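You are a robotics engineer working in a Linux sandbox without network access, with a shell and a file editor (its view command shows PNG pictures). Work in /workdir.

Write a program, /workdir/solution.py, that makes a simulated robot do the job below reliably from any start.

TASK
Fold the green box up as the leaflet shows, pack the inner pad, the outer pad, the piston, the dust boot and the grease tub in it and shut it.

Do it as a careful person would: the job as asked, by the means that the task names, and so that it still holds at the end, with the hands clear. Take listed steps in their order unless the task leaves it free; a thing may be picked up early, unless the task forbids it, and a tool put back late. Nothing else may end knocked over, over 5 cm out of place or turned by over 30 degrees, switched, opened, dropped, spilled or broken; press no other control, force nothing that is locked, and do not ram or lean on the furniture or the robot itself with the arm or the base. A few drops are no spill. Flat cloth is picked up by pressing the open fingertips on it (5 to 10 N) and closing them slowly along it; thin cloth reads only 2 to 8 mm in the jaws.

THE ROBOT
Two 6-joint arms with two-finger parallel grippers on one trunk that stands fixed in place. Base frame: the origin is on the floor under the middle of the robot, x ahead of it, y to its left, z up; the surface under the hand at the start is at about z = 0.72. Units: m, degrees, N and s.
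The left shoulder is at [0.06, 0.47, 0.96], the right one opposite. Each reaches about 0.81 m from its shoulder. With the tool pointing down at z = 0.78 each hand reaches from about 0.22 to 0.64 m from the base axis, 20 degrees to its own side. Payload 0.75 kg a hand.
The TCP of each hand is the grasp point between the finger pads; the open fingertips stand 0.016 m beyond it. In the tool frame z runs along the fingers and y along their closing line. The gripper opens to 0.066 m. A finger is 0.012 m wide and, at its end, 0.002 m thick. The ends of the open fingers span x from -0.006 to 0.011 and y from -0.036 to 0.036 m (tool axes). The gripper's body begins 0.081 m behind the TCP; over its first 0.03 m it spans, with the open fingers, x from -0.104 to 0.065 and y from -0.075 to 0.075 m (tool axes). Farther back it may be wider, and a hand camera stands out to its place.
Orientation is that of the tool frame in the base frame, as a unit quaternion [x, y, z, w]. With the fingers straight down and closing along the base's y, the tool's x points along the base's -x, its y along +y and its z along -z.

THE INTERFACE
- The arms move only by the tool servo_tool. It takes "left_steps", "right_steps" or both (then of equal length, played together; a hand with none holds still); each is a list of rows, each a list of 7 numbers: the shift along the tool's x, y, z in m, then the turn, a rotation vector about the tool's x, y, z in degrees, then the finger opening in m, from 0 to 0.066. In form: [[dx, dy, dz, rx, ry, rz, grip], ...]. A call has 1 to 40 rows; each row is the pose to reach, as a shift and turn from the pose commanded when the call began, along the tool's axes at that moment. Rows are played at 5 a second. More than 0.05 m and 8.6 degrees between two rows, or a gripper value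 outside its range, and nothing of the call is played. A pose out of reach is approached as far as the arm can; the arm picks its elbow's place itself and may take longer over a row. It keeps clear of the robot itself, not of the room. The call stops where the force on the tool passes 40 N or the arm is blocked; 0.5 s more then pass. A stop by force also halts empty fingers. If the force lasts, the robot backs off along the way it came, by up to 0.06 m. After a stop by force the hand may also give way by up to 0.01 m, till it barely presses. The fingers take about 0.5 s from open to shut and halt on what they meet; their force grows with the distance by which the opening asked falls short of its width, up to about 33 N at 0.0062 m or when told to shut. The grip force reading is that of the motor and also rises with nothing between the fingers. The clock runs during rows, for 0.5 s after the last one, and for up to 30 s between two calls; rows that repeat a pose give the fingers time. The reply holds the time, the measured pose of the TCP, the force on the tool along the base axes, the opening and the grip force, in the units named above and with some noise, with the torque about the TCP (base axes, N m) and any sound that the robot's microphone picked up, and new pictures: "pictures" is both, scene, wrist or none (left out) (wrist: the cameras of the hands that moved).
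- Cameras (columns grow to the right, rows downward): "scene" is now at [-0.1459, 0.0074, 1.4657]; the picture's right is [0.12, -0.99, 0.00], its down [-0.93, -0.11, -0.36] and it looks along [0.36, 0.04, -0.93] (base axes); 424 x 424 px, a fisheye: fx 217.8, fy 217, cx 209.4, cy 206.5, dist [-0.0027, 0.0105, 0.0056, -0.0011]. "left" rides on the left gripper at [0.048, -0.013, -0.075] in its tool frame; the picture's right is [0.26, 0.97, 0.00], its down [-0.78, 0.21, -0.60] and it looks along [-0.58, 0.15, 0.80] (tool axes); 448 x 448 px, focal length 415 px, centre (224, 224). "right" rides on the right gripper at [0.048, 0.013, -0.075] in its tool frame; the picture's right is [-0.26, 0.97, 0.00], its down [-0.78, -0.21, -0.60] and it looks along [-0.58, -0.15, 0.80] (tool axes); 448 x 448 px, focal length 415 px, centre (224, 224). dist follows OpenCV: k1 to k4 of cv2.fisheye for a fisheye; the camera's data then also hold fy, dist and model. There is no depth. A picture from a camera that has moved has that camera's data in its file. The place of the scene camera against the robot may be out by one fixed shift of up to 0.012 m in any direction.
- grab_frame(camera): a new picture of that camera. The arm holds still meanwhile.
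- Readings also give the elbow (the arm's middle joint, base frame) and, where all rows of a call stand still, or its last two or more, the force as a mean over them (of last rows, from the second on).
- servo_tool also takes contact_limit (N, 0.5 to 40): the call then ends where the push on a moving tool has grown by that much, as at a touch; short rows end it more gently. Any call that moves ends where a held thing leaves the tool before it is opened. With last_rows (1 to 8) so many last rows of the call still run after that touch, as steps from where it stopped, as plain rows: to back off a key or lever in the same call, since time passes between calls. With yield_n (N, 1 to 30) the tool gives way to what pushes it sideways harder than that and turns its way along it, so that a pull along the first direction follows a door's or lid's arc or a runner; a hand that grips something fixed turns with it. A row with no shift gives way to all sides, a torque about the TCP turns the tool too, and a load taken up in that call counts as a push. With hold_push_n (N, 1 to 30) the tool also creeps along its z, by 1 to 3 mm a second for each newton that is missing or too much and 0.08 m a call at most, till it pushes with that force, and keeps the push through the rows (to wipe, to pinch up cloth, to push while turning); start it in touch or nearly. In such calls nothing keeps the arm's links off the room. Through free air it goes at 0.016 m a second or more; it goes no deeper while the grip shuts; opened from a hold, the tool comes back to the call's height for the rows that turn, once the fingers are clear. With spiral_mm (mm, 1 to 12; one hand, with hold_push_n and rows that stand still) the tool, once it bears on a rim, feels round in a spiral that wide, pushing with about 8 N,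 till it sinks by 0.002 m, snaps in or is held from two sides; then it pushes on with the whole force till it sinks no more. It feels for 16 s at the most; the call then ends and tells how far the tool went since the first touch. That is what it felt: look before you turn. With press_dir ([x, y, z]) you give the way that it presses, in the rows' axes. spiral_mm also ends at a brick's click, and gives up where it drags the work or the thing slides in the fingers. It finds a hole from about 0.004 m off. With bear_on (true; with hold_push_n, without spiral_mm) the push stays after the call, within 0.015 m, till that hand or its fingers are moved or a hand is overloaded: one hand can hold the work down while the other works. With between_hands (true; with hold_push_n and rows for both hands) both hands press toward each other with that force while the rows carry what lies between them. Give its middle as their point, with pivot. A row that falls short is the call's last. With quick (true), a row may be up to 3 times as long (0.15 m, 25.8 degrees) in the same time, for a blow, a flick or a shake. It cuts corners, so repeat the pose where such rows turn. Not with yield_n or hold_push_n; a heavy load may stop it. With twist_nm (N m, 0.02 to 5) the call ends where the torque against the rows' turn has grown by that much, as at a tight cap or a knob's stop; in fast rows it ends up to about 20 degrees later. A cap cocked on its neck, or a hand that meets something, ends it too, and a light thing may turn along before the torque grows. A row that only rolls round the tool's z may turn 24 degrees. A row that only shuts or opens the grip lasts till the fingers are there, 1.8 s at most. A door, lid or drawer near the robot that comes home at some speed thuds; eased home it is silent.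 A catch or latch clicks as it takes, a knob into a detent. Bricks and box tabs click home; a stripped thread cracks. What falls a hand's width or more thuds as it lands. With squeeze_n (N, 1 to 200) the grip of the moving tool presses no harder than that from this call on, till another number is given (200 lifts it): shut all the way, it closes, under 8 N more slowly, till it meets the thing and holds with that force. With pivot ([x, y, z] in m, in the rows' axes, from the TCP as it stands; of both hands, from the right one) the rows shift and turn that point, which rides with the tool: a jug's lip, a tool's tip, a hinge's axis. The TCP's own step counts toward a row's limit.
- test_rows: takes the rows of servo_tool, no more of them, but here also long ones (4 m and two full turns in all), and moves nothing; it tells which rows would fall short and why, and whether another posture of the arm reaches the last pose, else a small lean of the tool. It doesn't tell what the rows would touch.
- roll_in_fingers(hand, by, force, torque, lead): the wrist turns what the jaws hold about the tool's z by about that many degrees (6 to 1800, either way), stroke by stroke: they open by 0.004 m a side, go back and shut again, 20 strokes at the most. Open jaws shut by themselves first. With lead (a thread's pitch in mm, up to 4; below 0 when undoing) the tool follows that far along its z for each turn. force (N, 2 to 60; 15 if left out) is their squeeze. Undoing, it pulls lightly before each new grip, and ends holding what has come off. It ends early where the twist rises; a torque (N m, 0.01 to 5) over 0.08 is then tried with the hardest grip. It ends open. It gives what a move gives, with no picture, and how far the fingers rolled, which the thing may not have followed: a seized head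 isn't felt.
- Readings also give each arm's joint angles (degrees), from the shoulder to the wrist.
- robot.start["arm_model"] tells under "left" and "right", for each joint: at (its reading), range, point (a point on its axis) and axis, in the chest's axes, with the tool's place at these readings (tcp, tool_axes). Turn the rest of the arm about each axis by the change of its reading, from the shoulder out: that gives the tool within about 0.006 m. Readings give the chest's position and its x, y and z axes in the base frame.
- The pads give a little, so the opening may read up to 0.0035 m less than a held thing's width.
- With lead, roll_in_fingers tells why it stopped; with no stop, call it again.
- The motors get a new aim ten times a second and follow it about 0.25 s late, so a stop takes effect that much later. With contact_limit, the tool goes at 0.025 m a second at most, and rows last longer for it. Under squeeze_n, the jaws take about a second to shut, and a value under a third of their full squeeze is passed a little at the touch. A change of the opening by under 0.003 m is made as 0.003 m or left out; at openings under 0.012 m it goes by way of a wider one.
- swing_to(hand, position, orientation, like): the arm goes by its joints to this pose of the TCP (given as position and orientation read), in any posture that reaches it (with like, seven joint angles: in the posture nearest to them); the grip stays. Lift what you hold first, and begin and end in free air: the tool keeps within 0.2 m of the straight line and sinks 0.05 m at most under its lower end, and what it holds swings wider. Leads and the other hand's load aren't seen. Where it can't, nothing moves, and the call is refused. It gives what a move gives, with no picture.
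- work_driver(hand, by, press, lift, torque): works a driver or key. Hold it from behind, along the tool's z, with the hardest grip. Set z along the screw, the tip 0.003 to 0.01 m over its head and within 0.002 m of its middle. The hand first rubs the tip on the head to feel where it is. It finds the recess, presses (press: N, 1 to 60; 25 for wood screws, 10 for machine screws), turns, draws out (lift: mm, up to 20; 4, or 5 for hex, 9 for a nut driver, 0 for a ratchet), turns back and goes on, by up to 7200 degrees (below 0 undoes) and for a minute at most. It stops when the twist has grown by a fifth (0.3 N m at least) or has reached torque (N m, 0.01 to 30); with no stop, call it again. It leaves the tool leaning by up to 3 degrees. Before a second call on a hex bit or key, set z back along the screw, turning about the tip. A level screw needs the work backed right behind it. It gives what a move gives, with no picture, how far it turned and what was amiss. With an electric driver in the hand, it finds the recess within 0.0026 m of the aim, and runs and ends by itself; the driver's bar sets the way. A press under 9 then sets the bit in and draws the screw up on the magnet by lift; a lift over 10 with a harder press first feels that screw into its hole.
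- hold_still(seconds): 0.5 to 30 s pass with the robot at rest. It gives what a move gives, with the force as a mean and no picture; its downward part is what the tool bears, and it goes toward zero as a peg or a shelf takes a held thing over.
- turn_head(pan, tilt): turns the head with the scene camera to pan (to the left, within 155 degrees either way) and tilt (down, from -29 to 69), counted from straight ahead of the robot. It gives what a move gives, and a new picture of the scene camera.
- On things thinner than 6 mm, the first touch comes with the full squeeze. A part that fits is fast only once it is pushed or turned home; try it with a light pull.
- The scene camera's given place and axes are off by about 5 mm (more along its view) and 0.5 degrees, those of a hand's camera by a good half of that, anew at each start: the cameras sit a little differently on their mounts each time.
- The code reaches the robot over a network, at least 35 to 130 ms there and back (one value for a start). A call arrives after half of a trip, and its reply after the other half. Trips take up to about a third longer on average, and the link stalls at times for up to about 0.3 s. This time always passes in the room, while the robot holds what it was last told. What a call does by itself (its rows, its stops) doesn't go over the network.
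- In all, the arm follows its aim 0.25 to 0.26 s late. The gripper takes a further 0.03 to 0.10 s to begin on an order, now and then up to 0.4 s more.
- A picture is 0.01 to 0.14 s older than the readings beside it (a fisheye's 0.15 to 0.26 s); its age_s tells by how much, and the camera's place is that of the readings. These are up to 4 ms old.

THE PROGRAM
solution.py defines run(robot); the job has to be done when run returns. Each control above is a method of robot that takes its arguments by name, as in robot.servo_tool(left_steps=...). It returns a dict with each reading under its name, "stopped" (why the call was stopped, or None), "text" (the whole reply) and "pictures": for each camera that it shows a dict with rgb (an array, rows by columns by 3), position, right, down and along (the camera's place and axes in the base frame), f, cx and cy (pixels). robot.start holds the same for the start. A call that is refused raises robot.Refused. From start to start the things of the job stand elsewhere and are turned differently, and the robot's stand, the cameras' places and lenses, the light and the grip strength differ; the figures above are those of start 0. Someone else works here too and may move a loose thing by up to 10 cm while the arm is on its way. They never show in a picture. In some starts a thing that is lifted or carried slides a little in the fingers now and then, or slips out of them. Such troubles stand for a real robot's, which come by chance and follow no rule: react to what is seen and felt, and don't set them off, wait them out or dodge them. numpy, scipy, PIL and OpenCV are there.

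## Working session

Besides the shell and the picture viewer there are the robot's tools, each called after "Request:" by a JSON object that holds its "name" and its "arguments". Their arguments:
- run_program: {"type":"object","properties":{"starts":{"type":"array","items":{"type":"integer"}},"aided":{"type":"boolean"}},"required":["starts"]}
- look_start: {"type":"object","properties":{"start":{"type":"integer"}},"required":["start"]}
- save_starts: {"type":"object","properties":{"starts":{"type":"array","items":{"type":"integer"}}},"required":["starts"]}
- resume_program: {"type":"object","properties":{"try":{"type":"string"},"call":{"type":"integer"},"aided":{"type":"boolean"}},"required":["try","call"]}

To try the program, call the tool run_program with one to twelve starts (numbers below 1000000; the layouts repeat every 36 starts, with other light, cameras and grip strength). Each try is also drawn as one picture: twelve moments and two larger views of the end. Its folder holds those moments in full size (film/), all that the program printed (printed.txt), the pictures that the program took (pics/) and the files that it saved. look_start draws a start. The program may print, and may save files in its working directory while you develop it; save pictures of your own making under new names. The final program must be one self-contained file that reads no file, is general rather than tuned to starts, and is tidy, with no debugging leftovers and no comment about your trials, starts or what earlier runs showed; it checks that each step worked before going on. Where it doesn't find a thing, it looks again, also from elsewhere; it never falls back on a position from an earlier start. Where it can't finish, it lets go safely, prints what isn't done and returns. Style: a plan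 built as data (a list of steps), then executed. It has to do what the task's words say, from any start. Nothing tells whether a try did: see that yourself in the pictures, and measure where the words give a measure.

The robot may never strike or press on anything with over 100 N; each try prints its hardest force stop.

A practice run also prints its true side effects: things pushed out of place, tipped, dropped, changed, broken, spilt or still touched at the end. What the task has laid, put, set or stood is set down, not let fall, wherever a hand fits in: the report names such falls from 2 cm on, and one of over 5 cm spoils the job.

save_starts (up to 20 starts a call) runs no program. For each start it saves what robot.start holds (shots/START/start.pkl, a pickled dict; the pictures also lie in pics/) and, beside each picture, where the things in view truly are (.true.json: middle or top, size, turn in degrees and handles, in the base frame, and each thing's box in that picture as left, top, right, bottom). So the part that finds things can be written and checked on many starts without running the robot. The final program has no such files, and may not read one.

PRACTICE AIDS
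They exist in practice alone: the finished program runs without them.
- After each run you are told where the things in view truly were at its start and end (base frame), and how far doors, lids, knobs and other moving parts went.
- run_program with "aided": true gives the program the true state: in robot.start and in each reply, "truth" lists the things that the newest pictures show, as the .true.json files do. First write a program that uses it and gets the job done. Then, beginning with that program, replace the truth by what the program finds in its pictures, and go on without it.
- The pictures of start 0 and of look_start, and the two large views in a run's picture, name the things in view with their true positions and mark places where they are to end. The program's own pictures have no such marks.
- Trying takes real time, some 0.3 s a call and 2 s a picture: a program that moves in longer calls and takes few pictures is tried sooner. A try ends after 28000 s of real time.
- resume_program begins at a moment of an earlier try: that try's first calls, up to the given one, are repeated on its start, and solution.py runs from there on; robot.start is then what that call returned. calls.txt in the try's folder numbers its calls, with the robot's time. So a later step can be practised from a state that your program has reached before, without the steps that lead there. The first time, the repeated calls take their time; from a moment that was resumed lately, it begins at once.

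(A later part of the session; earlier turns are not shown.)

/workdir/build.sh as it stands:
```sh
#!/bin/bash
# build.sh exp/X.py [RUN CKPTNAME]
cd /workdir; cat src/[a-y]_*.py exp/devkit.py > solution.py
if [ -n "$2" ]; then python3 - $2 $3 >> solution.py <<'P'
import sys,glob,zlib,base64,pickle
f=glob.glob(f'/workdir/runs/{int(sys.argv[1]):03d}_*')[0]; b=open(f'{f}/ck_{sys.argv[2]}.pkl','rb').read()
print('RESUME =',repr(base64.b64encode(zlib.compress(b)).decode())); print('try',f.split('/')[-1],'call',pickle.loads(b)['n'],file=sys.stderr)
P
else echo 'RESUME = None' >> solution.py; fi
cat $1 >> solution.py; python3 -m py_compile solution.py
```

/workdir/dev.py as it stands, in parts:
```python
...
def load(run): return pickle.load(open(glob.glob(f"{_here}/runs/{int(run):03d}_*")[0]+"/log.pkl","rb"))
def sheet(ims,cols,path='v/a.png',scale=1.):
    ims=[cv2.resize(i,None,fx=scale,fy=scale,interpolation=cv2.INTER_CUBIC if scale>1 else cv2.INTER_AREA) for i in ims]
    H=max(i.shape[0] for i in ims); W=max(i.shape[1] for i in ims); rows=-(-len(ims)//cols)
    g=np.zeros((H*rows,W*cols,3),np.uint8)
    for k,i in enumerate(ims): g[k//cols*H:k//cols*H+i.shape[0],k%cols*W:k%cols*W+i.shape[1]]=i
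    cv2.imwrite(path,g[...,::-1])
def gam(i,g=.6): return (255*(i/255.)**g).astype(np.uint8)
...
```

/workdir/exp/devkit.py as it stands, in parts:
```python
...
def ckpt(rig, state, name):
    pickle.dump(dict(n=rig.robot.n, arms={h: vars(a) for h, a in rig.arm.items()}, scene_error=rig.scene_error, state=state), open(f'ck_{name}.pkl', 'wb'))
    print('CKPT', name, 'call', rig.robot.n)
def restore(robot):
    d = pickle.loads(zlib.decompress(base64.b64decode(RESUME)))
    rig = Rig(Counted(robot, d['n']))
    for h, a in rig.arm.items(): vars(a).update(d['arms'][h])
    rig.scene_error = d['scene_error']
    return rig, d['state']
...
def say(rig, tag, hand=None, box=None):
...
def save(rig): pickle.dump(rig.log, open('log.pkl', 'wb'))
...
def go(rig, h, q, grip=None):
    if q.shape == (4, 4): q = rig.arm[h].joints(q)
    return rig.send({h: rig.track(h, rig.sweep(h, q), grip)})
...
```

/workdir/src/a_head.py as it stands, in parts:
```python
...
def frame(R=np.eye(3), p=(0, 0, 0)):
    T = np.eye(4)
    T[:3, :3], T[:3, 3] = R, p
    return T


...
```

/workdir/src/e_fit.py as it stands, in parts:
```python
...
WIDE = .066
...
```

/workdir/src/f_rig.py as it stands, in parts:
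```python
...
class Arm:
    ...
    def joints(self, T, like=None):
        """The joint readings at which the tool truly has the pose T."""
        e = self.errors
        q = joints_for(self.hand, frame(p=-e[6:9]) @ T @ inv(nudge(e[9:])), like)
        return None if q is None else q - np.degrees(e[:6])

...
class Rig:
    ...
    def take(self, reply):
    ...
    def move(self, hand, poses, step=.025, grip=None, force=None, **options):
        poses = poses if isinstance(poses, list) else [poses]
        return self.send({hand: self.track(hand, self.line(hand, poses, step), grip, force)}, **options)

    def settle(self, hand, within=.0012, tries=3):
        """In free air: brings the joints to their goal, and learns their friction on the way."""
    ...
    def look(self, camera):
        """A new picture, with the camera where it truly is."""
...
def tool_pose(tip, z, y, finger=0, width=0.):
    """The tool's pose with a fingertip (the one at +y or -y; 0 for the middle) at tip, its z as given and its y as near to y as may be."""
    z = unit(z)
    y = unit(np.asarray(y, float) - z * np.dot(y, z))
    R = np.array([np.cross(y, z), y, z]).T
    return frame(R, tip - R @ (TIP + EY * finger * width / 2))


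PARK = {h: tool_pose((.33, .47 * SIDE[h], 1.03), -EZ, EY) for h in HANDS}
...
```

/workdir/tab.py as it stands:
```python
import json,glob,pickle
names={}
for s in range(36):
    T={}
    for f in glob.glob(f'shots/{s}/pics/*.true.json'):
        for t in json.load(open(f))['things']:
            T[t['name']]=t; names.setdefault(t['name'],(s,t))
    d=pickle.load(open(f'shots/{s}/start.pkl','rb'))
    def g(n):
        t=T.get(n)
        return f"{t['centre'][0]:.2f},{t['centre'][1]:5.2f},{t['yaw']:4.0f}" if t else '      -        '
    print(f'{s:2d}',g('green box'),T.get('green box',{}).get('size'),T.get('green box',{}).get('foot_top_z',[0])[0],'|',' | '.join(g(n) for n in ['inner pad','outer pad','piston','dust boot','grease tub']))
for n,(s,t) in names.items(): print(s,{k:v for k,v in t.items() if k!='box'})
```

```bash
cd /workdir && ls runs runs/003* runs/003*/pics pics v start0/pics; python3 tab.py
```

```text
pics:

runs:
003_start0
004_start34
005_start34
006_start34
007_start34

runs/003_start0:
calls.txt
film
film.png
l0.pkl
l1.pkl
l2.pkl
l3.pkl
l4.pkl
l5.pkl
l6.pkl
l7.pkl
l8.pkl
pics
printed.txt
solution.py

runs/003_start0/pics:
000_left.json
000_left.png
000_right.json
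000_right.png
000_scene.json
000_scene.png
003_left.json
003_left.png
006_left.json
006_left.png
008_left.json
008_left.png
010_left.json
010_left.png
013_left.json
013_left.png
015_left.json
015_left.png
017_left.json
017_left.png
020_left.json
020_left.png
022_left.json
022_left.png
024_scene.json
024_scene.png

start0/pics:
000_left.json
000_left.png
000_right.json
000_right.png
000_scene.json
000_scene.png

v:
a.png
b.png
 0 0.38, 0.18,  -1 [0.203, 0.153, 0.003] 0.72 | 0.49,-0.06, 117 | 0.58,-0.13,  77 | 0.51,-0.17,  29 | 0.36,-0.13, -50 | 0.39,-0.05,-138
 1 0.31, 0.14,   7 [0.203, 0.153, 0.003] 0.72 | 0.31,-0.09,  15 | 0.41,-0.19, -22 | 0.25,-0.19,  21 | 0.42,-0.11, -74 | 0.56,-0.16, 153
 2 0.31, 0.18,  51 [0.203, 0.153, 0.003] 0.72 | 0.48,-0.07,  57 | 0.61, 0.07, 152 | 0.59,-0.08,  -5 | 0.52,-0.15, -23 | 0.53, 0.03, -35
 3 0.46, 0.10,  -3 [0.203, 0.153, 0.003] 0.72 | 0.35,-0.16, -23 | 0.47,-0.20, -87 | 0.34,-0.24,-123 | 0.55,-0.17,  -4 | 0.63,-0.19,-150
 4 0.43, 0.20,  11 [0.203, 0.153, 0.003] 0.72 | 0.52,-0.11, 172 | 0.32,-0.06,  14 | 0.25,-0.16,-134 | 0.35,-0.13,  -7 | 0.48,-0.04,-131
 5 0.43, 0.16,   2 [0.203, 0.153, 0.003] 0.72 | 0.31,-0.03,  -6 | 0.42,-0.05, -14 | 0.25,-0.17, -22 | 0.39,-0.13, -58 | 0.60,-0.17, 155
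 6 0.41, 0.10, -24 [0.203, 0.153, 0.003] 0.72 | 0.45,-0.16, 179 | 0.67,-0.18, -49 | 0.26,-0.13,  68 | 0.46,-0.24,  80 | 0.33,-0.20, 135
 7 0.31, 0.11, -12 [0.203, 0.153, 0.003] 0.72 | 0.23,-0.13,  -8 | 0.34,-0.13, 124 | 0.53,-0.19, 104 | 0.54,-0.09,  97 | 0.49, 0.01, 131
 8 0.38, 0.15, -15 [0.203, 0.153, 0.003] 0.72 | 0.30,-0.07, 125 | 0.43,-0.07,  -3 | 0.29,-0.17, 142 | 0.50,-0.16, -83 | 0.54, 0.01, 107
 9 0.37, 0.20, -15 [0.203, 0.153, 0.003] 0.72 | 0.37,-0.10,   6 | 0.52,-0.18, -45 | 0.29,-0.12, -91 | 0.56, 0.10,  62 | 0.55,-0.06, 162
10 0.35, 0.17,  -6 [0.203, 0.153, 0.003] 0.72 | 0.26,-0.06,  -1 | 0.44,-0.10, -24 | 0.27,-0.14, -77 | 0.57,-0.07, 113 | 0.33,-0.14, 104
11 0.39, 0.07, -15 [0.203, 0.153, 0.003] 0.72 | 0.28,-0.19,  72 | 0.39,-0.16, 149 | 0.55,-0.10,-109 | 0.39,-0.25, -16 | 0.54,-0.23, 165
12 0.43, 0.17,  20 [0.203, 0.153, 0.003] 0.72 | 0.41,-0.15, -89 | 0.34,-0.20,-106 | 0.27,-0.22, -47 | 0.51,-0.09,-169 | 0.57,-0.18,  50
13 0.35, 0.21,  12 [0.203, 0.153, 0.003] 0.72 | 0.60,-0.14,  -5 | 0.45,-0.07,-172 | 0.29,-0.06, 160 | 0.35,-0.14, -97 | 0.56, 0.07, 170
14 0.34, 0.21,  23 [0.203, 0.153, 0.003] 0.72 | 0.29,-0.04, -35 | 0.27,-0.14, 151 | 0.38,-0.10,-122 | 0.52,-0.15,-156 | 0.51,-0.05,-131
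15 0.38, 0.16, -31 [0.203, 0.153, 0.003] 0.72 | 0.57,-0.02, -23 | 0.57,-0.12,  74 | 0.49,-0.10, -86 | 0.37,-0.13,-113 | 0.26,-0.03, 173
16 0.40, 0.16,  23 [0.203, 0.153, 0.003] 0.72 | 0.33,-0.07, -90 | 0.55,-0.14, -56 | 0.27,-0.08, -75 | 0.46,-0.08, -53 | 0.56,-0.03, -68
17 0.43, 0.11,  -3 [0.203, 0.153, 0.003] 0.72 | 0.27,-0.05, 151 | 0.42,-0.13,  27 | 0.25,-0.16, 159 | 0.59,-0.19,  90 | 0.51,-0.15, -98
18 0.35, 0.16, -32 [0.203, 0.153, 0.003] 0.72 | 0.53,-0.20, -78 | 0.38,-0.07, -21 | 0.31,-0.17, -28 | 0.48,-0.07, -30 | 0.52, 0.03, 109
19 0.41, 0.17,  25 [0.203, 0.153, 0.003] 0.72 | 0.25,-0.07,   7 | 0.55,-0.15, 152 | 0.33,-0.10,-171 | 0.45,-0.14,-167 | 0.24,-0.15,  13
20 0.33, 0.24, -18 [0.203, 0.153, 0.003] 0.72 | 0.44,-0.14, 130 | 0.30,-0.08, 172 | 0.57,-0.11, 167 | 0.29,-0.15, -20 | 0.44,-0.04, 170
21 0.32, 0.21,  55 [0.203, 0.153, 0.003] 0.72 | 0.43,-0.10,  59 | 0.47, 0.03,  56 | 0.34,-0.03,  12 | 0.63, 0.19,  27 | 0.65, 0.11,  -2
22 0.38, 0.10,  22 [0.203, 0.153, 0.003] 0.72 | 0.27,-0.11, -17 | 0.44,-0.17,   6 | 0.26,-0.22, -30 | 0.52,-0.09,-137 | 0.32,-0.20,  -9
23 0.39, 0.08, -11 [0.203, 0.153, 0.003] 0.72 | 0.35,-0.14,  95 | 0.54,-0.21, 165 | 0.44,-0.22,  12 | 0.59, 0.07,-144 | 0.43,-0.16,-164
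24 0.40, 0.22,  28 [0.203, 0.153, 0.003] 0.72 | 0.34,-0.04,   2 | 0.49,-0.07, -98 | 0.28,-0.11, 145 | 0.60,-0.10, -71 | 0.53,-0.20, 116
25 0.35, 0.18, -13 [0.203, 0.153, 0.003] 0.72 | 0.55,-0.05, -11 | 0.40,-0.11,  25 | 0.32,-0.20, -29 | 0.28,-0.11,-139 | 0.53,-0.16,  61
26 0.41, 0.07,  20 [0.203, 0.153, 0.003] 0.72 | 0.28,-0.20,  12 | 0.42,-0.19,-144 | 0.60,-0.17,-131 | 0.52,-0.15, 152 | 0.59,-0.07, 179
27 0.45, 0.22,   2 [0.203, 0.153, 0.003] 0.72 | 0.36,-0.07,-154 | 0.57,-0.07, -42 | 0.32,-0.16,  93 | 0.56,-0.20,  82 | 0.46,-0.04,-124
28 0.43, 0.17,  21 [0.203, 0.153, 0.003] 0.72 | 0.35,-0.08,-111 | 0.27,-0.03,-103 | 0.58,-0.15, -43 | 0.40,-0.17,-171 | 0.44,-0.11, 113
29 0.34, 0.19,   8 [0.203, 0.153, 0.003] 0.72 | 0.24,-0.11,  83 | 0.59,-0.04,  14 | 0.31,-0.11,-152 | 0.50,-0.02,  70 | 0.26,-0.01,-108
30 0.42, 0.16, -20 [0.203, 0.153, 0.003] 0.72 | 0.29,-0.03,  -2 | 0.46,-0.07,   1 | 0.32,-0.13,-126 | 0.50,-0.19, 127 | 0.58,-0.06,-117
31 0.31, 0.17,  26 [0.203, 0.153, 0.003] 0.72 | 0.52,-0.07, 132 | 0.61, 0.10, -16 | 0.45,-0.09,-106 | 0.54, 0.02,  14 | 0.59,-0.03,   7
32 0.38, 0.18,  -8 [0.203, 0.153, 0.003] 0.72 | 0.31,-0.05, 144 | 0.42,-0.03,   0 | 0.41,-0.13, 118 | 0.55,-0.12,-149 | 0.56,-0.03,  -6
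33 0.46, 0.23,  27 [0.203, 0.153, 0.003] 0.72 | 0.28,-0.06, -56 | 0.62,-0.12,   5 | 0.31,-0.14, 172 | 0.49,-0.06, 131 | 0.41,-0.03, -52
34 0.42, 0.02,  -4 [0.203, 0.153, 0.003] 0.72 | 0.28,-0.14, -55 | 0.59,-0.21,-152 | 0.32,-0.27, 165 | 0.40,-0.21,  -4 | 0.61,-0.12,-122
35 0.36, 0.15,  -2 [0.203, 0.153, 0.003] 0.72 | 0.29,-0.09, -61 | 0.40,-0.20,  -1 | 0.27,-0.21,  81 | 0.52,-0.15, -49 | 0.56, 0.08, 135
0 {'name': 'green box', 'centre': [0.376, 0.179, 0.721], 'size': [0.203, 0.153, 0.003], 'yaw': -1.0, 'tilt': 0, 'foot_top_z': [0.72, 0.723]}
0 {'name': 'inner pad', 'centre': [0.486, -0.064, 0.728], 'size': [0.088, 0.042, 0.016], 'yaw': 117.0, 'tilt': 0, 'foot_top_z': [0.72, 0.736]}
0 {'name': 'green box inside', 'top': [0.376, 0.181, 0.723], 'size': [0.176, 0.116], 'yaw': -1.0}
0 {'name': 'outer pad', 'centre': [0.583, -0.132, 0.728], 'size': [0.088, 0.042, 0.016], 'yaw': 77.0, 'tilt': 0, 'foot_top_z': [0.72, 0.736]}
0 {'name': 'piston', 'centre': [0.508, -0.175, 0.733], 'size': [0.034, 0.034, 0.026], 'yaw': 29.0, 'tilt': 0, 'foot_top_z': [0.72, 0.746]}
0 {'name': 'dust boot', 'centre': [0.361, -0.133, 0.728], 'size': [0.044, 0.042, 0.016], 'yaw': -50.0, 'tilt': 0, 'foot_top_z': [0.72, 0.736]}
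0 {'name': 'grease tub', 'centre': [0.39, -0.053, 0.732], 'size': [0.036, 0.036, 0.024], 'yaw': -138.0, 'tilt': 0, 'foot_top_z': [0.72, 0.744]}
0 {'name': 'green box left side', 'centre': [0.251, 0.18, 0.721], 'moves': 'turns', 'axis': [0.01, 1.0, 0.0], 'pivot': [0.275, 0.18, 0.721], 'now': 0.0, 'shut_open': [90.0, 0.0]}
0 {'name': 'green box front wall', 'centre': [0.375, 0.078, 0.721], 'moves': 'turns', 'axis': [-1.0, 0.01, 0.0], 'pivot': [0.375, 0.102, 0.721], 'now': -0.0, 'shut_open': [90.0, 0.0]}
0 {'name': 'green box left front ear', 'centre': [0.25, 0.078, 0.721], 'handles': [[0.259, 0.055, 0.721]], 'moves': 'turns', 'axis': [-1.0, 0.01, 0.0], 'pivot': [0.249, 0.107, 0.721], 'now': -0.0, 'shut_open': [90.0, 0.0]}
0 {'name': 'green box wall top', 'centre': [0.375, 0.051, 0.721], 'moves': 'turns', 'axis': [-1.0, 0.01, 0.0], 'pivot': [0.375, 0.054, 0.721], 'now': -0.0, 'shut_open': [90.0, 0.0]}
0 {'name': 'green box inner wall', 'centre': [0.374, 0.024, 0.721], 'handles': [[0.374, 0.008, 0.721]], 'moves': 'turns', 'axis': [-1.0, 0.01, 0.0], 'pivot': [0.375, 0.047, 0.721], 'now': -0.0, 'shut_open': [90.0, 0.0]}
0 {'name': 'green box back wall', 'centre': [0.378, 0.28, 0.721], 'moves': 'turns', 'axis': [1.0, -0.01, 0.0], 'pivot': [0.377, 0.255, 0.721], 'now': -0.0, 'shut_open': [90.0, 0.0]}
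0 {'name': 'green box left back ear', 'centre': [0.252, 0.281, 0.721], 'handles': [[0.262, 0.301, 0.721]], 'moves': 'turns', 'axis': [1.0, -0.01, 0.0], 'pivot': [0.251, 0.254, 0.721], 'now': 0.0, 'shut_open': [90.0, 0.0]}
0 {'name': 'coolant outlet', 'centre': [0.283, -0.273, 0.749], 'size': [0.122, 0.068, 0.058], 'yaw': -90.0, 'tilt': 0, 'foot_top_z': [0.72, 0.778]}
0 {'name': 'green box right side', 'centre': [0.502, 0.177, 0.721], 'moves': 'turns', 'axis': [-0.01, -1.0, 0.0], 'pivot': [0.478, 0.178, 0.721], 'now': 0.0, 'shut_open': [90.0, 0.0]}
1 {'name': 'green box right front ear', 'centre': [0.449, 0.049, 0.721], 'handles': [[0.447, 0.026, 0.721]], 'moves': 'turns', 'axis': [-0.99, -0.12, 0.0], 'pivot': [0.446, 0.079, 0.721], 'now': -0.0, 'shut_open': [90.0, 0.0]}
1 {'name': 'green box right back ear', 'centre': [0.425, 0.251, 0.721], 'handles': [[0.419, 0.271, 0.721]], 'moves': 'turns', 'axis': [0.99, 0.12, 0.0], 'pivot': [0.429, 0.224, 0.721], 'now': 0.0, 'shut_open': [90.0, 0.0]}
1 {'name': 'green box right lid wing', 'centre': [0.404, 0.348, 0.721], 'handles': [[0.416, 0.361, 0.721]], 'moves': 'turns', 'axis': [0.12, -0.99, 0.0], 'pivot': [0.386, 0.343, 0.721], 'now': 0.0, 'shut_open': [90.0, 0.0]}
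1 {'name': 'leaflet', 'centre': [0.707, 0.08, 0.853], 'size': [0.42, 0.193, 0.265], 'yaw': -89.0, 'tilt': 0, 'foot_top_z': [0.72, 0.985]}
7 {'name': 'green box lid', 'centre': [0.348, 0.305, 0.721], 'moves': 'turns', 'axis': [0.98, -0.2, 0.0], 'pivot': [0.334, 0.234, 0.721], 'now': 0.0, 'shut_open': [90.0, 0.0]}
17 {'name': 'rusty thermostat', 'centre': [0.498, -0.443, 0.745], 'size': [0.052, 0.052, 0.051], 'yaw': -90.0, 'tilt': 0, 'foot_top_z': [0.72, 0.771]}
17 {'name': 'new thermostat', 'centre': [0.368, -0.443, 0.745], 'size': [0.052, 0.052, 0.051], 'yaw': -90.0, 'tilt': 0, 'foot_top_z': [0.72, 0.771]}
17 {'name': 'green box left lid wing', 'centre': [0.328, 0.314, 0.721], 'handles': [[0.315, 0.326, 0.721]], 'moves': 'turns', 'axis': [0.05, 1.0, 0.0], 'pivot': [0.346, 0.31, 0.721], 'now': 0.0, 'shut_open': [90.0, 0.0]}
```

```bash
cd /workdir && python3 -c "
from dev import *
ims=[cv2.imread(f'runs/003_start0/pics/{n}.png')[...,::-1] for n in ('003_left','006_left','008_left','010_left','013_left','015_left','017_left','020_left','022_left')]
sheet([gam(i,.8) for i in ims],3,'v/a.png',1.)
"
```

```text
(no output)
```

View /workdir/v/a.png

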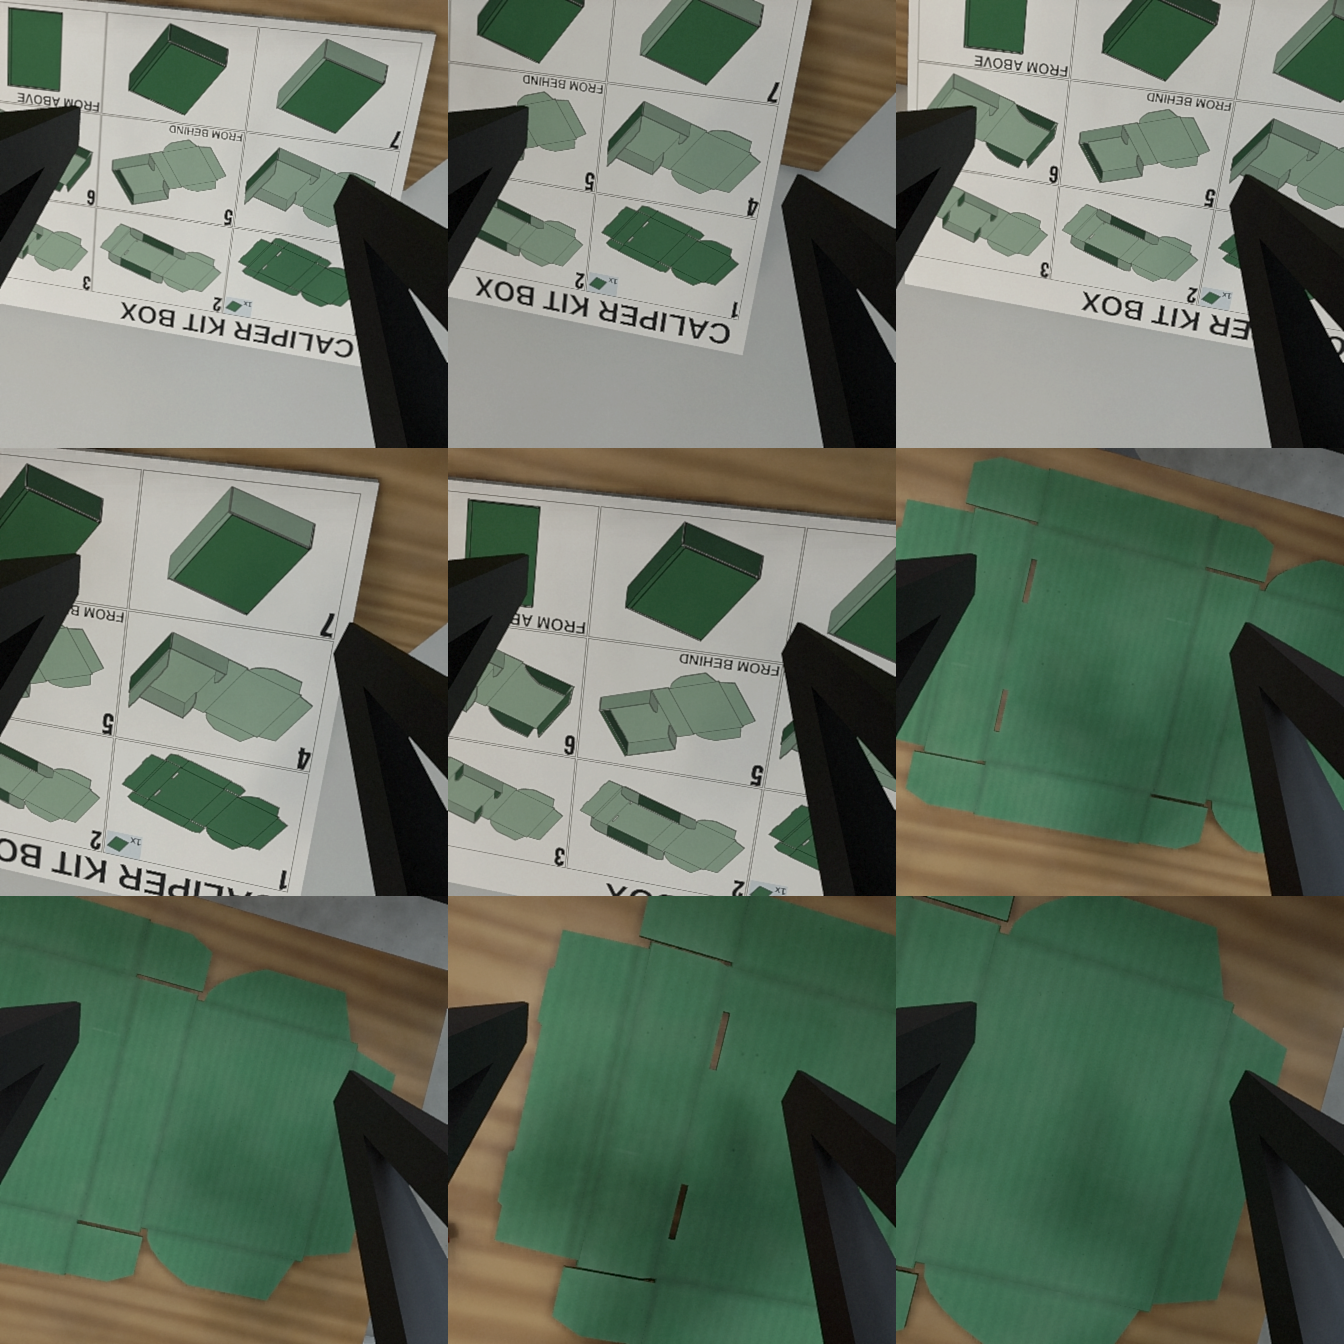

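View /workdir/start0/pics/000_scene.png

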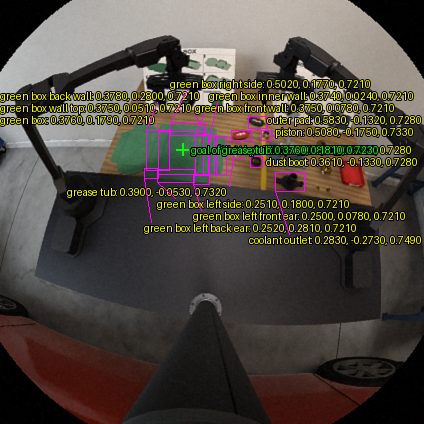

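```bash
cd /workdir && cat > exp/side2.py <<'E'
def run(robot):
    rig, B = restore(robot)
    try:
        L, R = 'left', 'right'
        lean = np.radians(25)
        P = lambda u, z: B @ tool_pose((-.1015 - u / 1000, .045, z / 1000), (np.sin(lean), -.15, -np.cos(lean)), (1, 0, 0), -1, WIDE)
        print(rig.arm[L].joints(P(58, 0)).round())
        go(rig, L, P(58, 80), WIDE); rig.move(L, P(54, 10)); rig.settle(L); say(rig, 'hover', L, B); rig.look(L); rig.look('scene')
        rig.move(L, P(54, 1.5), .004); say(rig, 'touch', L, B)
        for u in (50, 46, 42, 39): rig.move(L, P(u, 1.5), .003); say(rig, f'u{u}', L, B)
        for u, z in ((39, 4), (39, 8), (38, 14), (32, 20), (22, 24), (10, 26), (1.5, 28), (30, 30), (-8, 28), (30, 30), (-20, 26), (30, 30), (-30, 20), (30, 30)):
            rig.move(L, P(u, z), .006); say(rig, f'{u},{z}', L, B)
        rig.take(rig.robot.hold_still(seconds=10)); say(rig, '10s', L, B)
        rig.look(L); rig.look('scene')
    finally:
        save(rig)
E
./build.sh exp/side2.py 7 hold
```

```text
try 007_start34 call 34
```

Request:
{"name": "resume_program", "arguments": {"try": "007_start34", "call": 34, "aided": true}}

```text
start 34: the program ran to its end; ended at 96 s after 29 calls; force stops 0; side effects: pad box is still touched; picture: runs/008_start34/film.png
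truly, at the start (base frame, m): green box middle [0.419, 0.02, 0.721], turned -4.0 degrees; inner pad middle [0.285, -0.14, 0.728], turned -55.0 degrees; green box inside top [0.419, 0.022, 0.723], turned -4.0 degrees; outer pad middle [0.587, -0.21, 0.728], turned -152.0 degrees; piston middle [0.32, -0.273, 0.733], turned 165.0 degrees; dust boot middle [0.4, -0.21, 0.728], turned -4.0 degrees; grease tub middle [0.615, -0.116, 0.732], turned -122.0 degrees; green box back wall middle [0.426, 0.12, 0.721], turned to -0.0 degrees (shut 90.0, open 0.0); green box left side middle [0.293, 0.028, 0.721], turned to 0.0 degrees (shut 90.0, open 0.0); green box front wall middle [0.412, -0.081, 0.721], turned to -0.0 degrees (shut 90.0, open 0.0); green box right side middle [0.544, 0.011, 0.721], turned to 0.0 degrees (shut 90.0, open 0.0); green box left back ear middle [0.3, 0.128, 0.721], turned to 0.0 degrees (shut 90.0, open 0.0); green box right back ear middle [0.551, 0.111, 0.721], turned to 0.0 degrees (shut 90.0, open 0.0); green box wall top middle [0.41, -0.108, 0.721], turned to -0.0 degrees (shut 90.0, open 0.0); green box lid middle [0.432, 0.216, 0.721], turned to 0.0 degrees (shut 90.0, open 0.0); green box left front ear middle [0.286, -0.074, 0.721], turned to -0.0 degrees (shut 90.0, open 0.0)
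truly, at the end (base frame, m): green box middle [0.421, 0.02, 0.721], turned -5.0 degrees; inner pad middle [0.285, -0.14, 0.728], turned -55.0 degrees; green box inside top [0.421, 0.022, 0.723], turned -5.0 degrees; outer pad middle [0.587, -0.21, 0.728], turned -152.0 degrees; piston middle [0.32, -0.273, 0.733], turned 165.0 degrees; dust boot middle [0.4, -0.21, 0.728], turned -4.0 degrees; grease tub middle [0.615, -0.116, 0.732], turned -122.0 degrees; green box front wall middle [0.412, -0.08, 0.721], turned to 0.0 degrees (shut 90.0, open 0.0); green box left side middle [0.296, 0.031, 0.721], turned to 0.0 degrees (shut 90.0, open 0.0); green box left back ear middle [0.305, 0.131, 0.722], turned to 0.0 degrees (shut 90.0, open 0.0); green box wall top middle [0.41, -0.108, 0.722], turned to -0.0 degrees (shut 90.0, open 0.0); green box inner wall middle [0.407, -0.134, 0.722], turned to -0.0 degrees (shut 90.0, open 0.0); green box right side middle [0.546, 0.009, 0.722], turned to 0.1 degrees (shut 90.0, open 0.0); green box back wall middle [0.43, 0.12, 0.721], turned to 0.0 degrees (shut 90.0, open 0.0); green box left front ear middle [0.287, -0.071, 0.722], turned to 0.0 degrees (shut 90.0, open 0.0); green box left lid wing middle [0.324, 0.229, 0.722], turned to 0.0 degrees (shut 90.0, open 0.0)
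truly, parts that move: green box back wall turns from 90 (shut) to 0 (open) degrees: -0 at the start, -0 to -0 on the way, 0 at the end; green box left side turns from 90 (shut) to 0 (open) degrees: 0 at the start, 0 to 0 on the way, 0 at the end; green box front wall turns from 90 (shut) to 0 (open) degrees: -0 at the start, -0 to -0 on the way, 0 at the end; green box right side turns from 90 (shut) to 0 (open) degrees: 0 at the start, 0 to 0.1 on the way, 0.1 at the end; green box left back ear turns from 90 (shut) to 0 (open) degrees: 0 at the start, 0 to 0 on the way, 0 at the end; green box right back ear turns from 90 (shut) to 0 (open) degrees: 0 at the start, 0 to 0 on the way, 0 at the end; green box wall top turns from 90 (shut) to 0 (open) degrees: -0 at the start, -0 to -0 on the way, -0 at the end; green box lid turns from 90 (shut) to 0 (open) degrees: 0 at the start, 0 to 0 on the way, -0 at the end
[ 67.  33. 113. -50.  23.  21.]
hover      tip -124 50 23.3 miss 1.2 2.3 -0.3 F 6 -11 -8 w 65.9 |  | 419 20 721 y-4 t0
touch      tip -125 50 14.6 miss 0.7 2.8 -0.5 F -8 14 12 w 65.9 |  | 419 20 721 y-4 t0
u50        tip -123 48 14.5 miss -2.0 1.2 -0.6 F -7 10 6 w 65.9 |  | 419 20 721 y-4 t0
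u46        tip -121 47 14.5 miss -3.1 -0.3 -0.6 F -11 9 10 w 65.9 |  | 419 20 721 y-4 t0
u42        tip -119 45 14.4 miss -5.1 -2.1 -0.7 F -11 9 10 w 65.9 |  | 419 20 721 y-4 t0
u39        tip -117 44 14.3 miss -6.1 -3.0 -0.8 F -11 9 11 w 65.9 |  | 420 20 721 y-5 t0
39,4       tip -116 47 14.4 miss -5.4 0.2 -3.2 F -5 2 -9 w 65.9 |  | 421 20 721 y-5 t0
39,8       tip -110 49 19.9 miss 0.3 1.9 -1.7 F -1 3 -7 w 65.9 |  | 421 20 721 y-5 t0
38,14      tip -109 48 26.7 miss 0.6 0.8 -0.9 F 1 -2 -8 w 65.9 |  | 421 20 721 y-5 t0
32,20      tip -104 50 32.1 miss -0.6 2.3 -1.5 F -2 2 -9 w 65.9 |  | 421 20 721 y-5 t0
22,24      tip -94 49 37.3 miss -0.8 1.4 -0.3 F -2 3 -7 w 65.9 |  | 421 20 721 y-5 t0
10,26      tip -82 49 36.8 miss -0.7 2.2 -2.8 F -7 11 4 w 65.9 |  | 421 20 721 y-5 t0
1.5,28     tip -74 50 38.5 miss -0.6 2.5 -3.1 F -8 11 4 w 65.9 |  | 421 20 721 y-5 t0
30,30      tip -100 50 41.7 miss 1.2 2.3 -1.9 F 8 -11 -8 w 65.9 |  | 421 20 721 y-5 t0
-8,28      tip -64 48 40.0 miss -1.0 0.3 -1.6 F -8 10 3 w 65.9 |  | 421 20 721 y-5 t0
30,30      tip -101 48 43.4 miss 0.4 0.8 -0.2 F 7 -11 -7 w 65.9 |  | 421 20 721 y-5 t0
-20,26     tip -53 48 37.9 miss -1.1 0.4 -1.7 F -8 11 4 w 65.9 |  | 421 20 721 y-5 t0
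30,30      tip -100 49 43.3 miss 1.1 1.4 -0.3 F 7 -11 -9 w 65.9 |  | 421 20 721 y-5 t0
-30,20     tip -42 48 31.9 miss -0.3 0.3 -1.7 F -8 12 4 w 65.9 |  | 421 20 721 y-5 t0
30,30      tip -101 49 42.8 miss 0.6 1.7 -0.8 F 7 -11 -8 w 65.9 |  | 421 20 721 y-5 t0
10s        tip -102 50 43.9 miss -0.6 2.7 0.3 F 3 -6 -6 w 65.9 |  | 421 20 721 y-5 t0
```

```bash
cd /workdir && cat > exp/side3.py <<'E'
def run(robot):
    rig, B = restore(robot)
    try:
        L, R = 'left', 'right'
        rig.move(R, frame(p=(0, 0, .03)) @ rig.arm[R].aim)
        def P(d, z, w, tilt):
            t = np.radians(tilt)
            return B @ tool_pose((-.1015 + d / 1000, .045, z / 1000), (np.sin(t), 0, -np.cos(t)), (1, 0, 0), 1, w / 1000)
        print(rig.arm[L].joints(P(13, 0, 66, 2)).round())
        go(rig, L, P(13, 80, 66, 2), WIDE); rig.move(L, P(13, 10, 66, 2)); rig.settle(L); say(rig, 'hover', L, B); rig.look(L); rig.look('scene')
        rig.move(L, P(13, 3, 66, 2), .004); say(rig, 'touch', L, B)
        F = (0, 0, -8)
        rig.move(L, P(13, 3, 66, 2), .004, force=F); say(rig, 'press', L, B); rig.look(L)
        for w, tilt in ((62, 2), (58, 2), (58, -2), (58, -6), (55, -12), (55, -20), (52, -28)):
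            rig.move(L, P(13, 3, w + 1, tilt), .004, grip=w / 1000, force=F); say(rig, f'{w},{tilt}', L, B); print('   grasp', rig.reply['left_grasp_force'])
            if tilt in (2, -6, -28): rig.look(L)
        rig.move(L, P(13, 3, 66, -28), .004, grip=WIDE, force=F); say(rig, 'open', L, B)
        rig.move(L, P(13, 60, 66, -28), .01); say(rig, 'up', L, B)
        rig.take(rig.robot.hold_still(seconds=10)); say(rig, '10s', L, B)
        rig.look(L); rig.look('scene')
    finally:
        save(rig)
E
./build.sh exp/side3.py 7 hold
```

```text
try 007_start34 call 34
```

Request:
{"name": "resume_program", "arguments": {"try": "007_start34", "call": 34, "aided": true}}

```text
start 34: the program ran to its end; ended at 83 s after 27 calls; force stops 0; side effects: none; picture: runs/009_start34/film.png
truly, at the start (base frame, m): green box middle [0.419, 0.02, 0.721], turned -4.0 degrees; inner pad middle [0.285, -0.14, 0.728], turned -55.0 degrees; green box inside top [0.419, 0.022, 0.723], turned -4.0 degrees; outer pad middle [0.587, -0.21, 0.728], turned -152.0 degrees; piston middle [0.32, -0.273, 0.733], turned 165.0 degrees; dust boot middle [0.4, -0.21, 0.728], turned -4.0 degrees; grease tub middle [0.615, -0.116, 0.732], turned -122.0 degrees; green box back wall middle [0.426, 0.12, 0.721], turned to -0.0 degrees (shut 90.0, open 0.0); green box left side middle [0.293, 0.028, 0.721], turned to 0.0 degrees (shut 90.0, open 0.0); green box front wall middle [0.412, -0.081, 0.721], turned to -0.0 degrees (shut 90.0, open 0.0); green box right side middle [0.544, 0.011, 0.721], turned to 0.0 degrees (shut 90.0, open 0.0); green box left back ear middle [0.3, 0.128, 0.721], turned to 0.0 degrees (shut 90.0, open 0.0); green box right back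 ear middle [0.551, 0.111, 0.721], turned to 0.0 degrees (shut 90.0, open 0.0); green box wall top middle [0.41, -0.108, 0.721], turned to -0.0 degrees (shut 90.0, open 0.0); green box lid middle [0.432, 0.216, 0.721], turned to 0.0 degrees (shut 90.0, open 0.0); green box left front ear middle [0.286, -0.074, 0.721], turned to -0.0 degrees (shut 90.0, open 0.0)
truly, at the end (base frame, m): green box middle [0.417, 0.016, 0.721], turned -4.0 degrees; inner pad middle [0.285, -0.141, 0.728], turned -56.0 degrees; green box inside top [0.417, 0.018, 0.723], turned -4.0 degrees; piston middle [0.32, -0.273, 0.733], turned 165.0 degrees; dust boot middle [0.4, -0.21, 0.728], turned -4.0 degrees; green box front wall middle [0.41, -0.085, 0.722], turned to 0.0 degrees (shut 90.0, open 0.0); green box wall top middle [0.409, -0.112, 0.722], turned to -0.0 degrees (shut 90.0, open 0.0); green box left side middle [0.292, 0.024, 0.722], turned to 0.1 degrees (shut 90.0, open 0.0); green box left back ear middle [0.298, 0.124, 0.722], turned to 0.1 degrees (shut 90.0, open 0.0); green box inner wall middle [0.407, -0.139, 0.722], turned to -0.0 degrees (shut 90.0, open 0.0); green box right side middle [0.542, 0.008, 0.722], turned to 0.0 degrees (shut 90.0, open 0.0); green box back wall middle [0.423, 0.116, 0.722], turned to 0.0 degrees (shut 90.0, open 0.0); green box left front ear middle [0.285, -0.078, 0.722], turned to -0.0 degrees (shut 90.0, open 0.0); green box left lid wing middle [0.315, 0.222, 0.722], turned to 0.0 degrees (shut 90.0, open 0.0); green box lid middle [0.43, 0.212, 0.722], turned to -0.0 degrees (shut 90.0, open 0.0); green box right lid wing middle [0.545, 0.207, 0.722], turned to 0.0 degrees (shut 90.0, open 0.0)
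truly, parts that move: green box back wall turns from 90 (shut) to 0 (open) degrees: -0 at the start, -0 to 0.1 on the way, 0 at the end; green box left side turns from 90 (shut) to 0 (open) degrees: 0 at the start, 0 to 10.7 on the way, 0.1 at the end; green box front wall turns from 90 (shut) to 0 (open) degrees: -0 at the start, -0 to -0 on the way, 0 at the end; green box right side turns from 90 (shut) to 0 (open) degrees: 0 at the start, 0 to 0 on the way, 0 at the end; green box left back ear turns from 90 (shut) to 0 (open) degrees: 0 at the start, 0 to 0.1 on the way, 0.1 at the end; green box right back ear turns from 90 (shut) to 0 (open) degrees: 0 at the start, 0 to 0 on the way, 0 at the end; green box wall top turns from 90 (shut) to 0 (open) degrees: -0 at the start, -0 to -0 on the way, -0 at the end; green box lid turns from 90 (shut) to 0 (open) degrees: 0 at the start, -0.1 to 0 on the way, -0 at the end
[ 59.  42.  92.  -0.  45. -35.]
hover      tip -121 45 9.1 miss 0.5 -0.1 0.2 F -2 2 -4 w 65.9 |  | 418 19 721 y-4 t0
touch      tip -121 45 1.2 miss 0.9 -0.3 -0.7 F -8 10 7 w 65.9 |  | 418 19 722 y-4 t0
press      tip -120 44 0.9 miss 1.5 -0.8 -1.0 F -9 11 10 w 65.9 |  | 418 19 721 y-4 t0
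62,2       tip -119 45 0.9 miss 0.7 -0.4 -1.0 F -7 9 8 w 63.4 |  | 417 19 721 y-4 t0
   grasp 3.0
58,2       tip -120 45 1.0 miss -1.8 -0.2 -1.0 F -10 10 10 w 60.5 |  | 418 19 721 y-4 t0
   grasp 5.2
58,-2      tip -120 45 3.2 miss -1.6 -0.2 -0.9 F -12 11 11 w 60.5 | sideL 6 | 418 19 721 y-4 t0
   grasp 4.6
58,-6      tip -119 45 5.4 miss -1.6 -0.1 -0.7 F -12 11 12 w 60.2 | sideL 11 | 418 19 721 y-4 t0
   grasp 4.3
55,-12     tip -118 45 8.0 miss -1.9 0.0 -0.8 F -14 13 12 w 55.0 |  | 419 19 721 y-4 t0
   grasp 0.2
55,-20     tip -121 40 12.5 miss -6.1 -5.3 -0.0 F -20 14 12 w 55.4 |  | 417 15 721 y-4 t0
   grasp 0.1
52,-28     tip -124 35 18.3 miss -12.4 -9.9 2.9 F -27 14 15 w 52.2 |  | 417 16 721 y-4 t0
   grasp 0.0
open       tip -126 37 19.7 miss -8.8 -7.7 1.2 F 3 -13 1 w 65.9 |  | 417 16 721 y-4 t0
up         tip -119 45 73.0 miss -1.2 0.4 -2.4 F -3 1 -7 w 65.9 |  | 417 16 721 y-4 t0
10s        tip -117 44 76.8 miss 0.6 -0.9 1.4 F 8 -7 -6 w 65.9 |  | 417 16 721 y-4 t0
```

```bash
cd /workdir && python3 -c "
from dev import *
L=load(9)
ims=[gam(np.asarray(e['pic']['rgb']),.7) for e in L if 'snap' in e and e['snap']=='left']
print(len(ims))
sheet(ims,4,'v/a.png',.85)
for e in L:
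    if 'reply' in e and e['reply'].get('truth'):
        print([t['now'] for t in e['reply']['truth'] if t['name']=='green box left side'],end=' ')
print(L[8]['reply']['text'] if 'reply' in L[8] else L[9]['reply']['text'])
"
```

```text
7
[0.0] [0.0] [0.0] [0.0] [0.0] [0.0] [0.0] [0.0] [0.0] [0.1] [0.5] [5.7] [10.7] [0.0] [0.0] [0.0] [0.1] [0.1] [0.1] time: 59.2
left_position: [0.3013, 0.0721, 0.7389]
left_orientation: [0.728, 0.685, -0.002, 0.012]
left_contact_force: [-6.8, 10.6, 6.8]
left_torque: [0.35, 0.24, 0.09]
left_gripper_width: 0.0659
left_grasp_force: 0.0
left_joint angles: [58.8, 41.4, 0.0, 92.2, -0.1, 45.0, -34.6]
left_elbow: [0.186, 0.2621, 1.145]
right_position: [0.4299, -0.0228, 0.7724]
right_orientation: [-0.476, 0.855, 0.112, 0.173]
right_contact_force: [6.3, 8.1, -7.1]
right_torque: [0.17, -0.17, -0.04]
right_gripper_width: 0.0
right_grasp_force: 15.9
right_joint angles: [48.5, 45.6, 0.0, 79.5, 10.2, 32.1, -17.3]
right_elbow: [0.2301, -0.2781, 1.1268]
left joints allow a turn about the tool's z of: [140.0, -210.0]
chest position: [-0.0001, 0.0001, 0.96]
chest axes: [[1.0, 0.0, 0.0], [0.0, 1.0, 0.0], [0.0, 0.0, 1.0]]
head pan, tilt: [10.1, 58.0]
```

View /workdir/v/a.png

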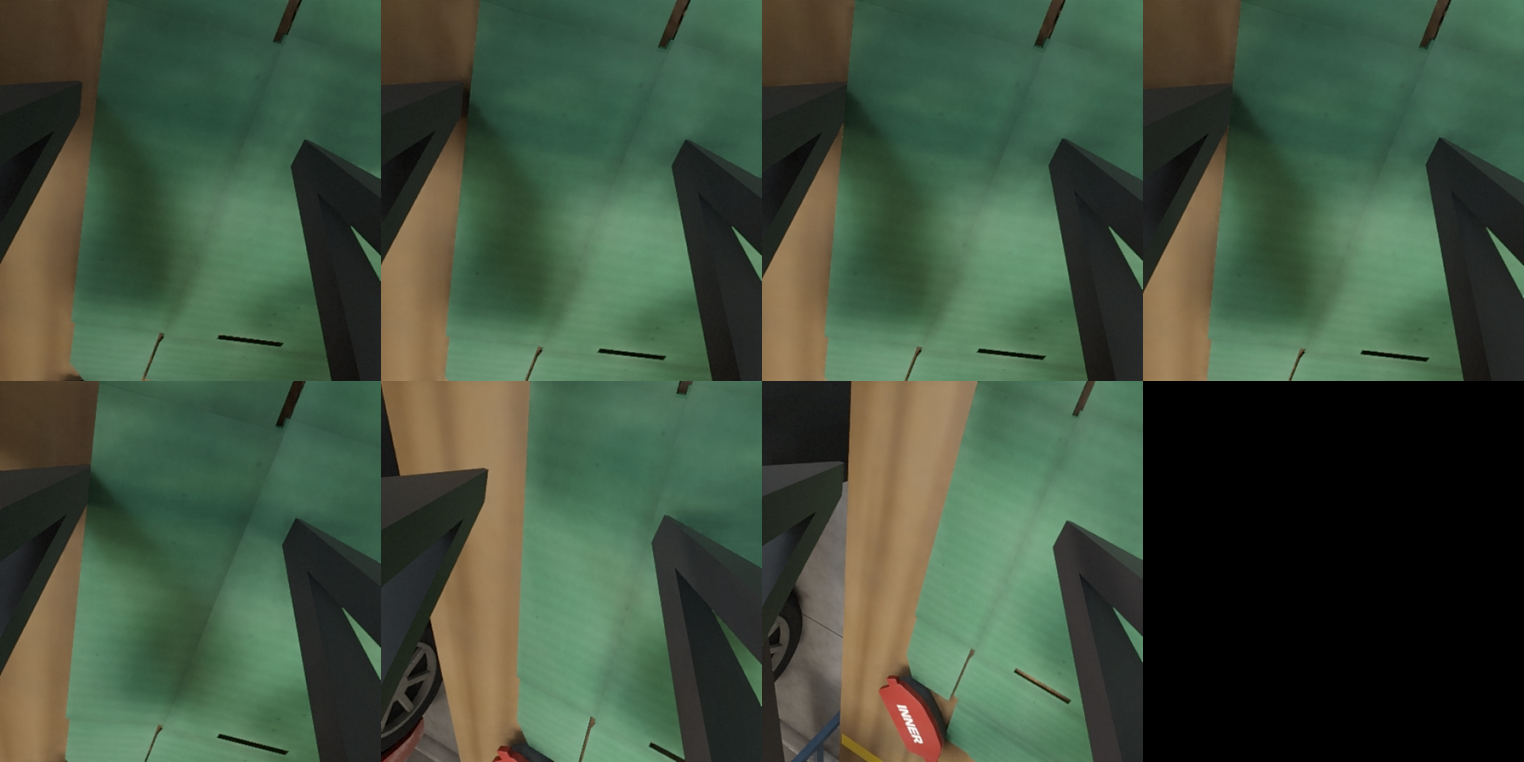

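```bash
cd /workdir && cat > exp/side4.py <<'E'
def run(robot):
    rig, B = restore(robot)
    try:
        L, R = 'left', 'right'
        rig.move(R, frame(p=(0, 0, .06)) @ rig.arm[R].aim); go(rig, R, PARK[R])
        def P(d, z, w, tilt, Y=.045):
            t = np.radians(tilt)
            return B @ tool_pose((-.1015 + d / 1000, Y, z / 1000), (np.sin(t), 0, -np.cos(t)), (1, 0, 0), 1, w / 1000)
        go(rig, L, P(13, 80, 66, 2), WIDE); rig.move(L, P(13, 10, 66, 2)); rig.settle(L); say(rig, 'hover', L, B); rig.look(L); rig.look('scene')
        rig.move(L, P(13, 3, 66, 2), .004); say(rig, 'touch', L, B)
        ckpt(rig, B, 'touch')
        F = (0, 0, -18)
        rig.move(L, P(13, 3, 66, 2), .004, force=F); say(rig, 'press', L, B)
        for w, tilt in ((61, 2), (57, 2), (57, -2), (57, -5), (57, -8), (57, -11), (54, -11), (54, -14), (54, -18), (54, -22), (51, -22), (51, -28), (51, -34)):
            rig.move(L, P(13, 3, 60, tilt), .004, grip=w / 1000, force=F); say(rig, f'{w},{tilt}', L, B); print('   grasp', rig.reply['left_grasp_force'])
        rig.look(L)
        rig.move(L, P(13, 3, 66, -34), .004, grip=WIDE, force=F); say(rig, 'open', L, B)
        rig.move(L, P(13, 60, 66, -34), .01); say(rig, 'up', L, B)
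        rig.take(rig.robot.hold_still(seconds=10)); say(rig, '10s', L, B)
        rig.look(L); rig.look('scene')
    finally:
        save(rig)
E
./build.sh exp/side4.py 7 hold
```

```text
try 007_start34 call 34
```

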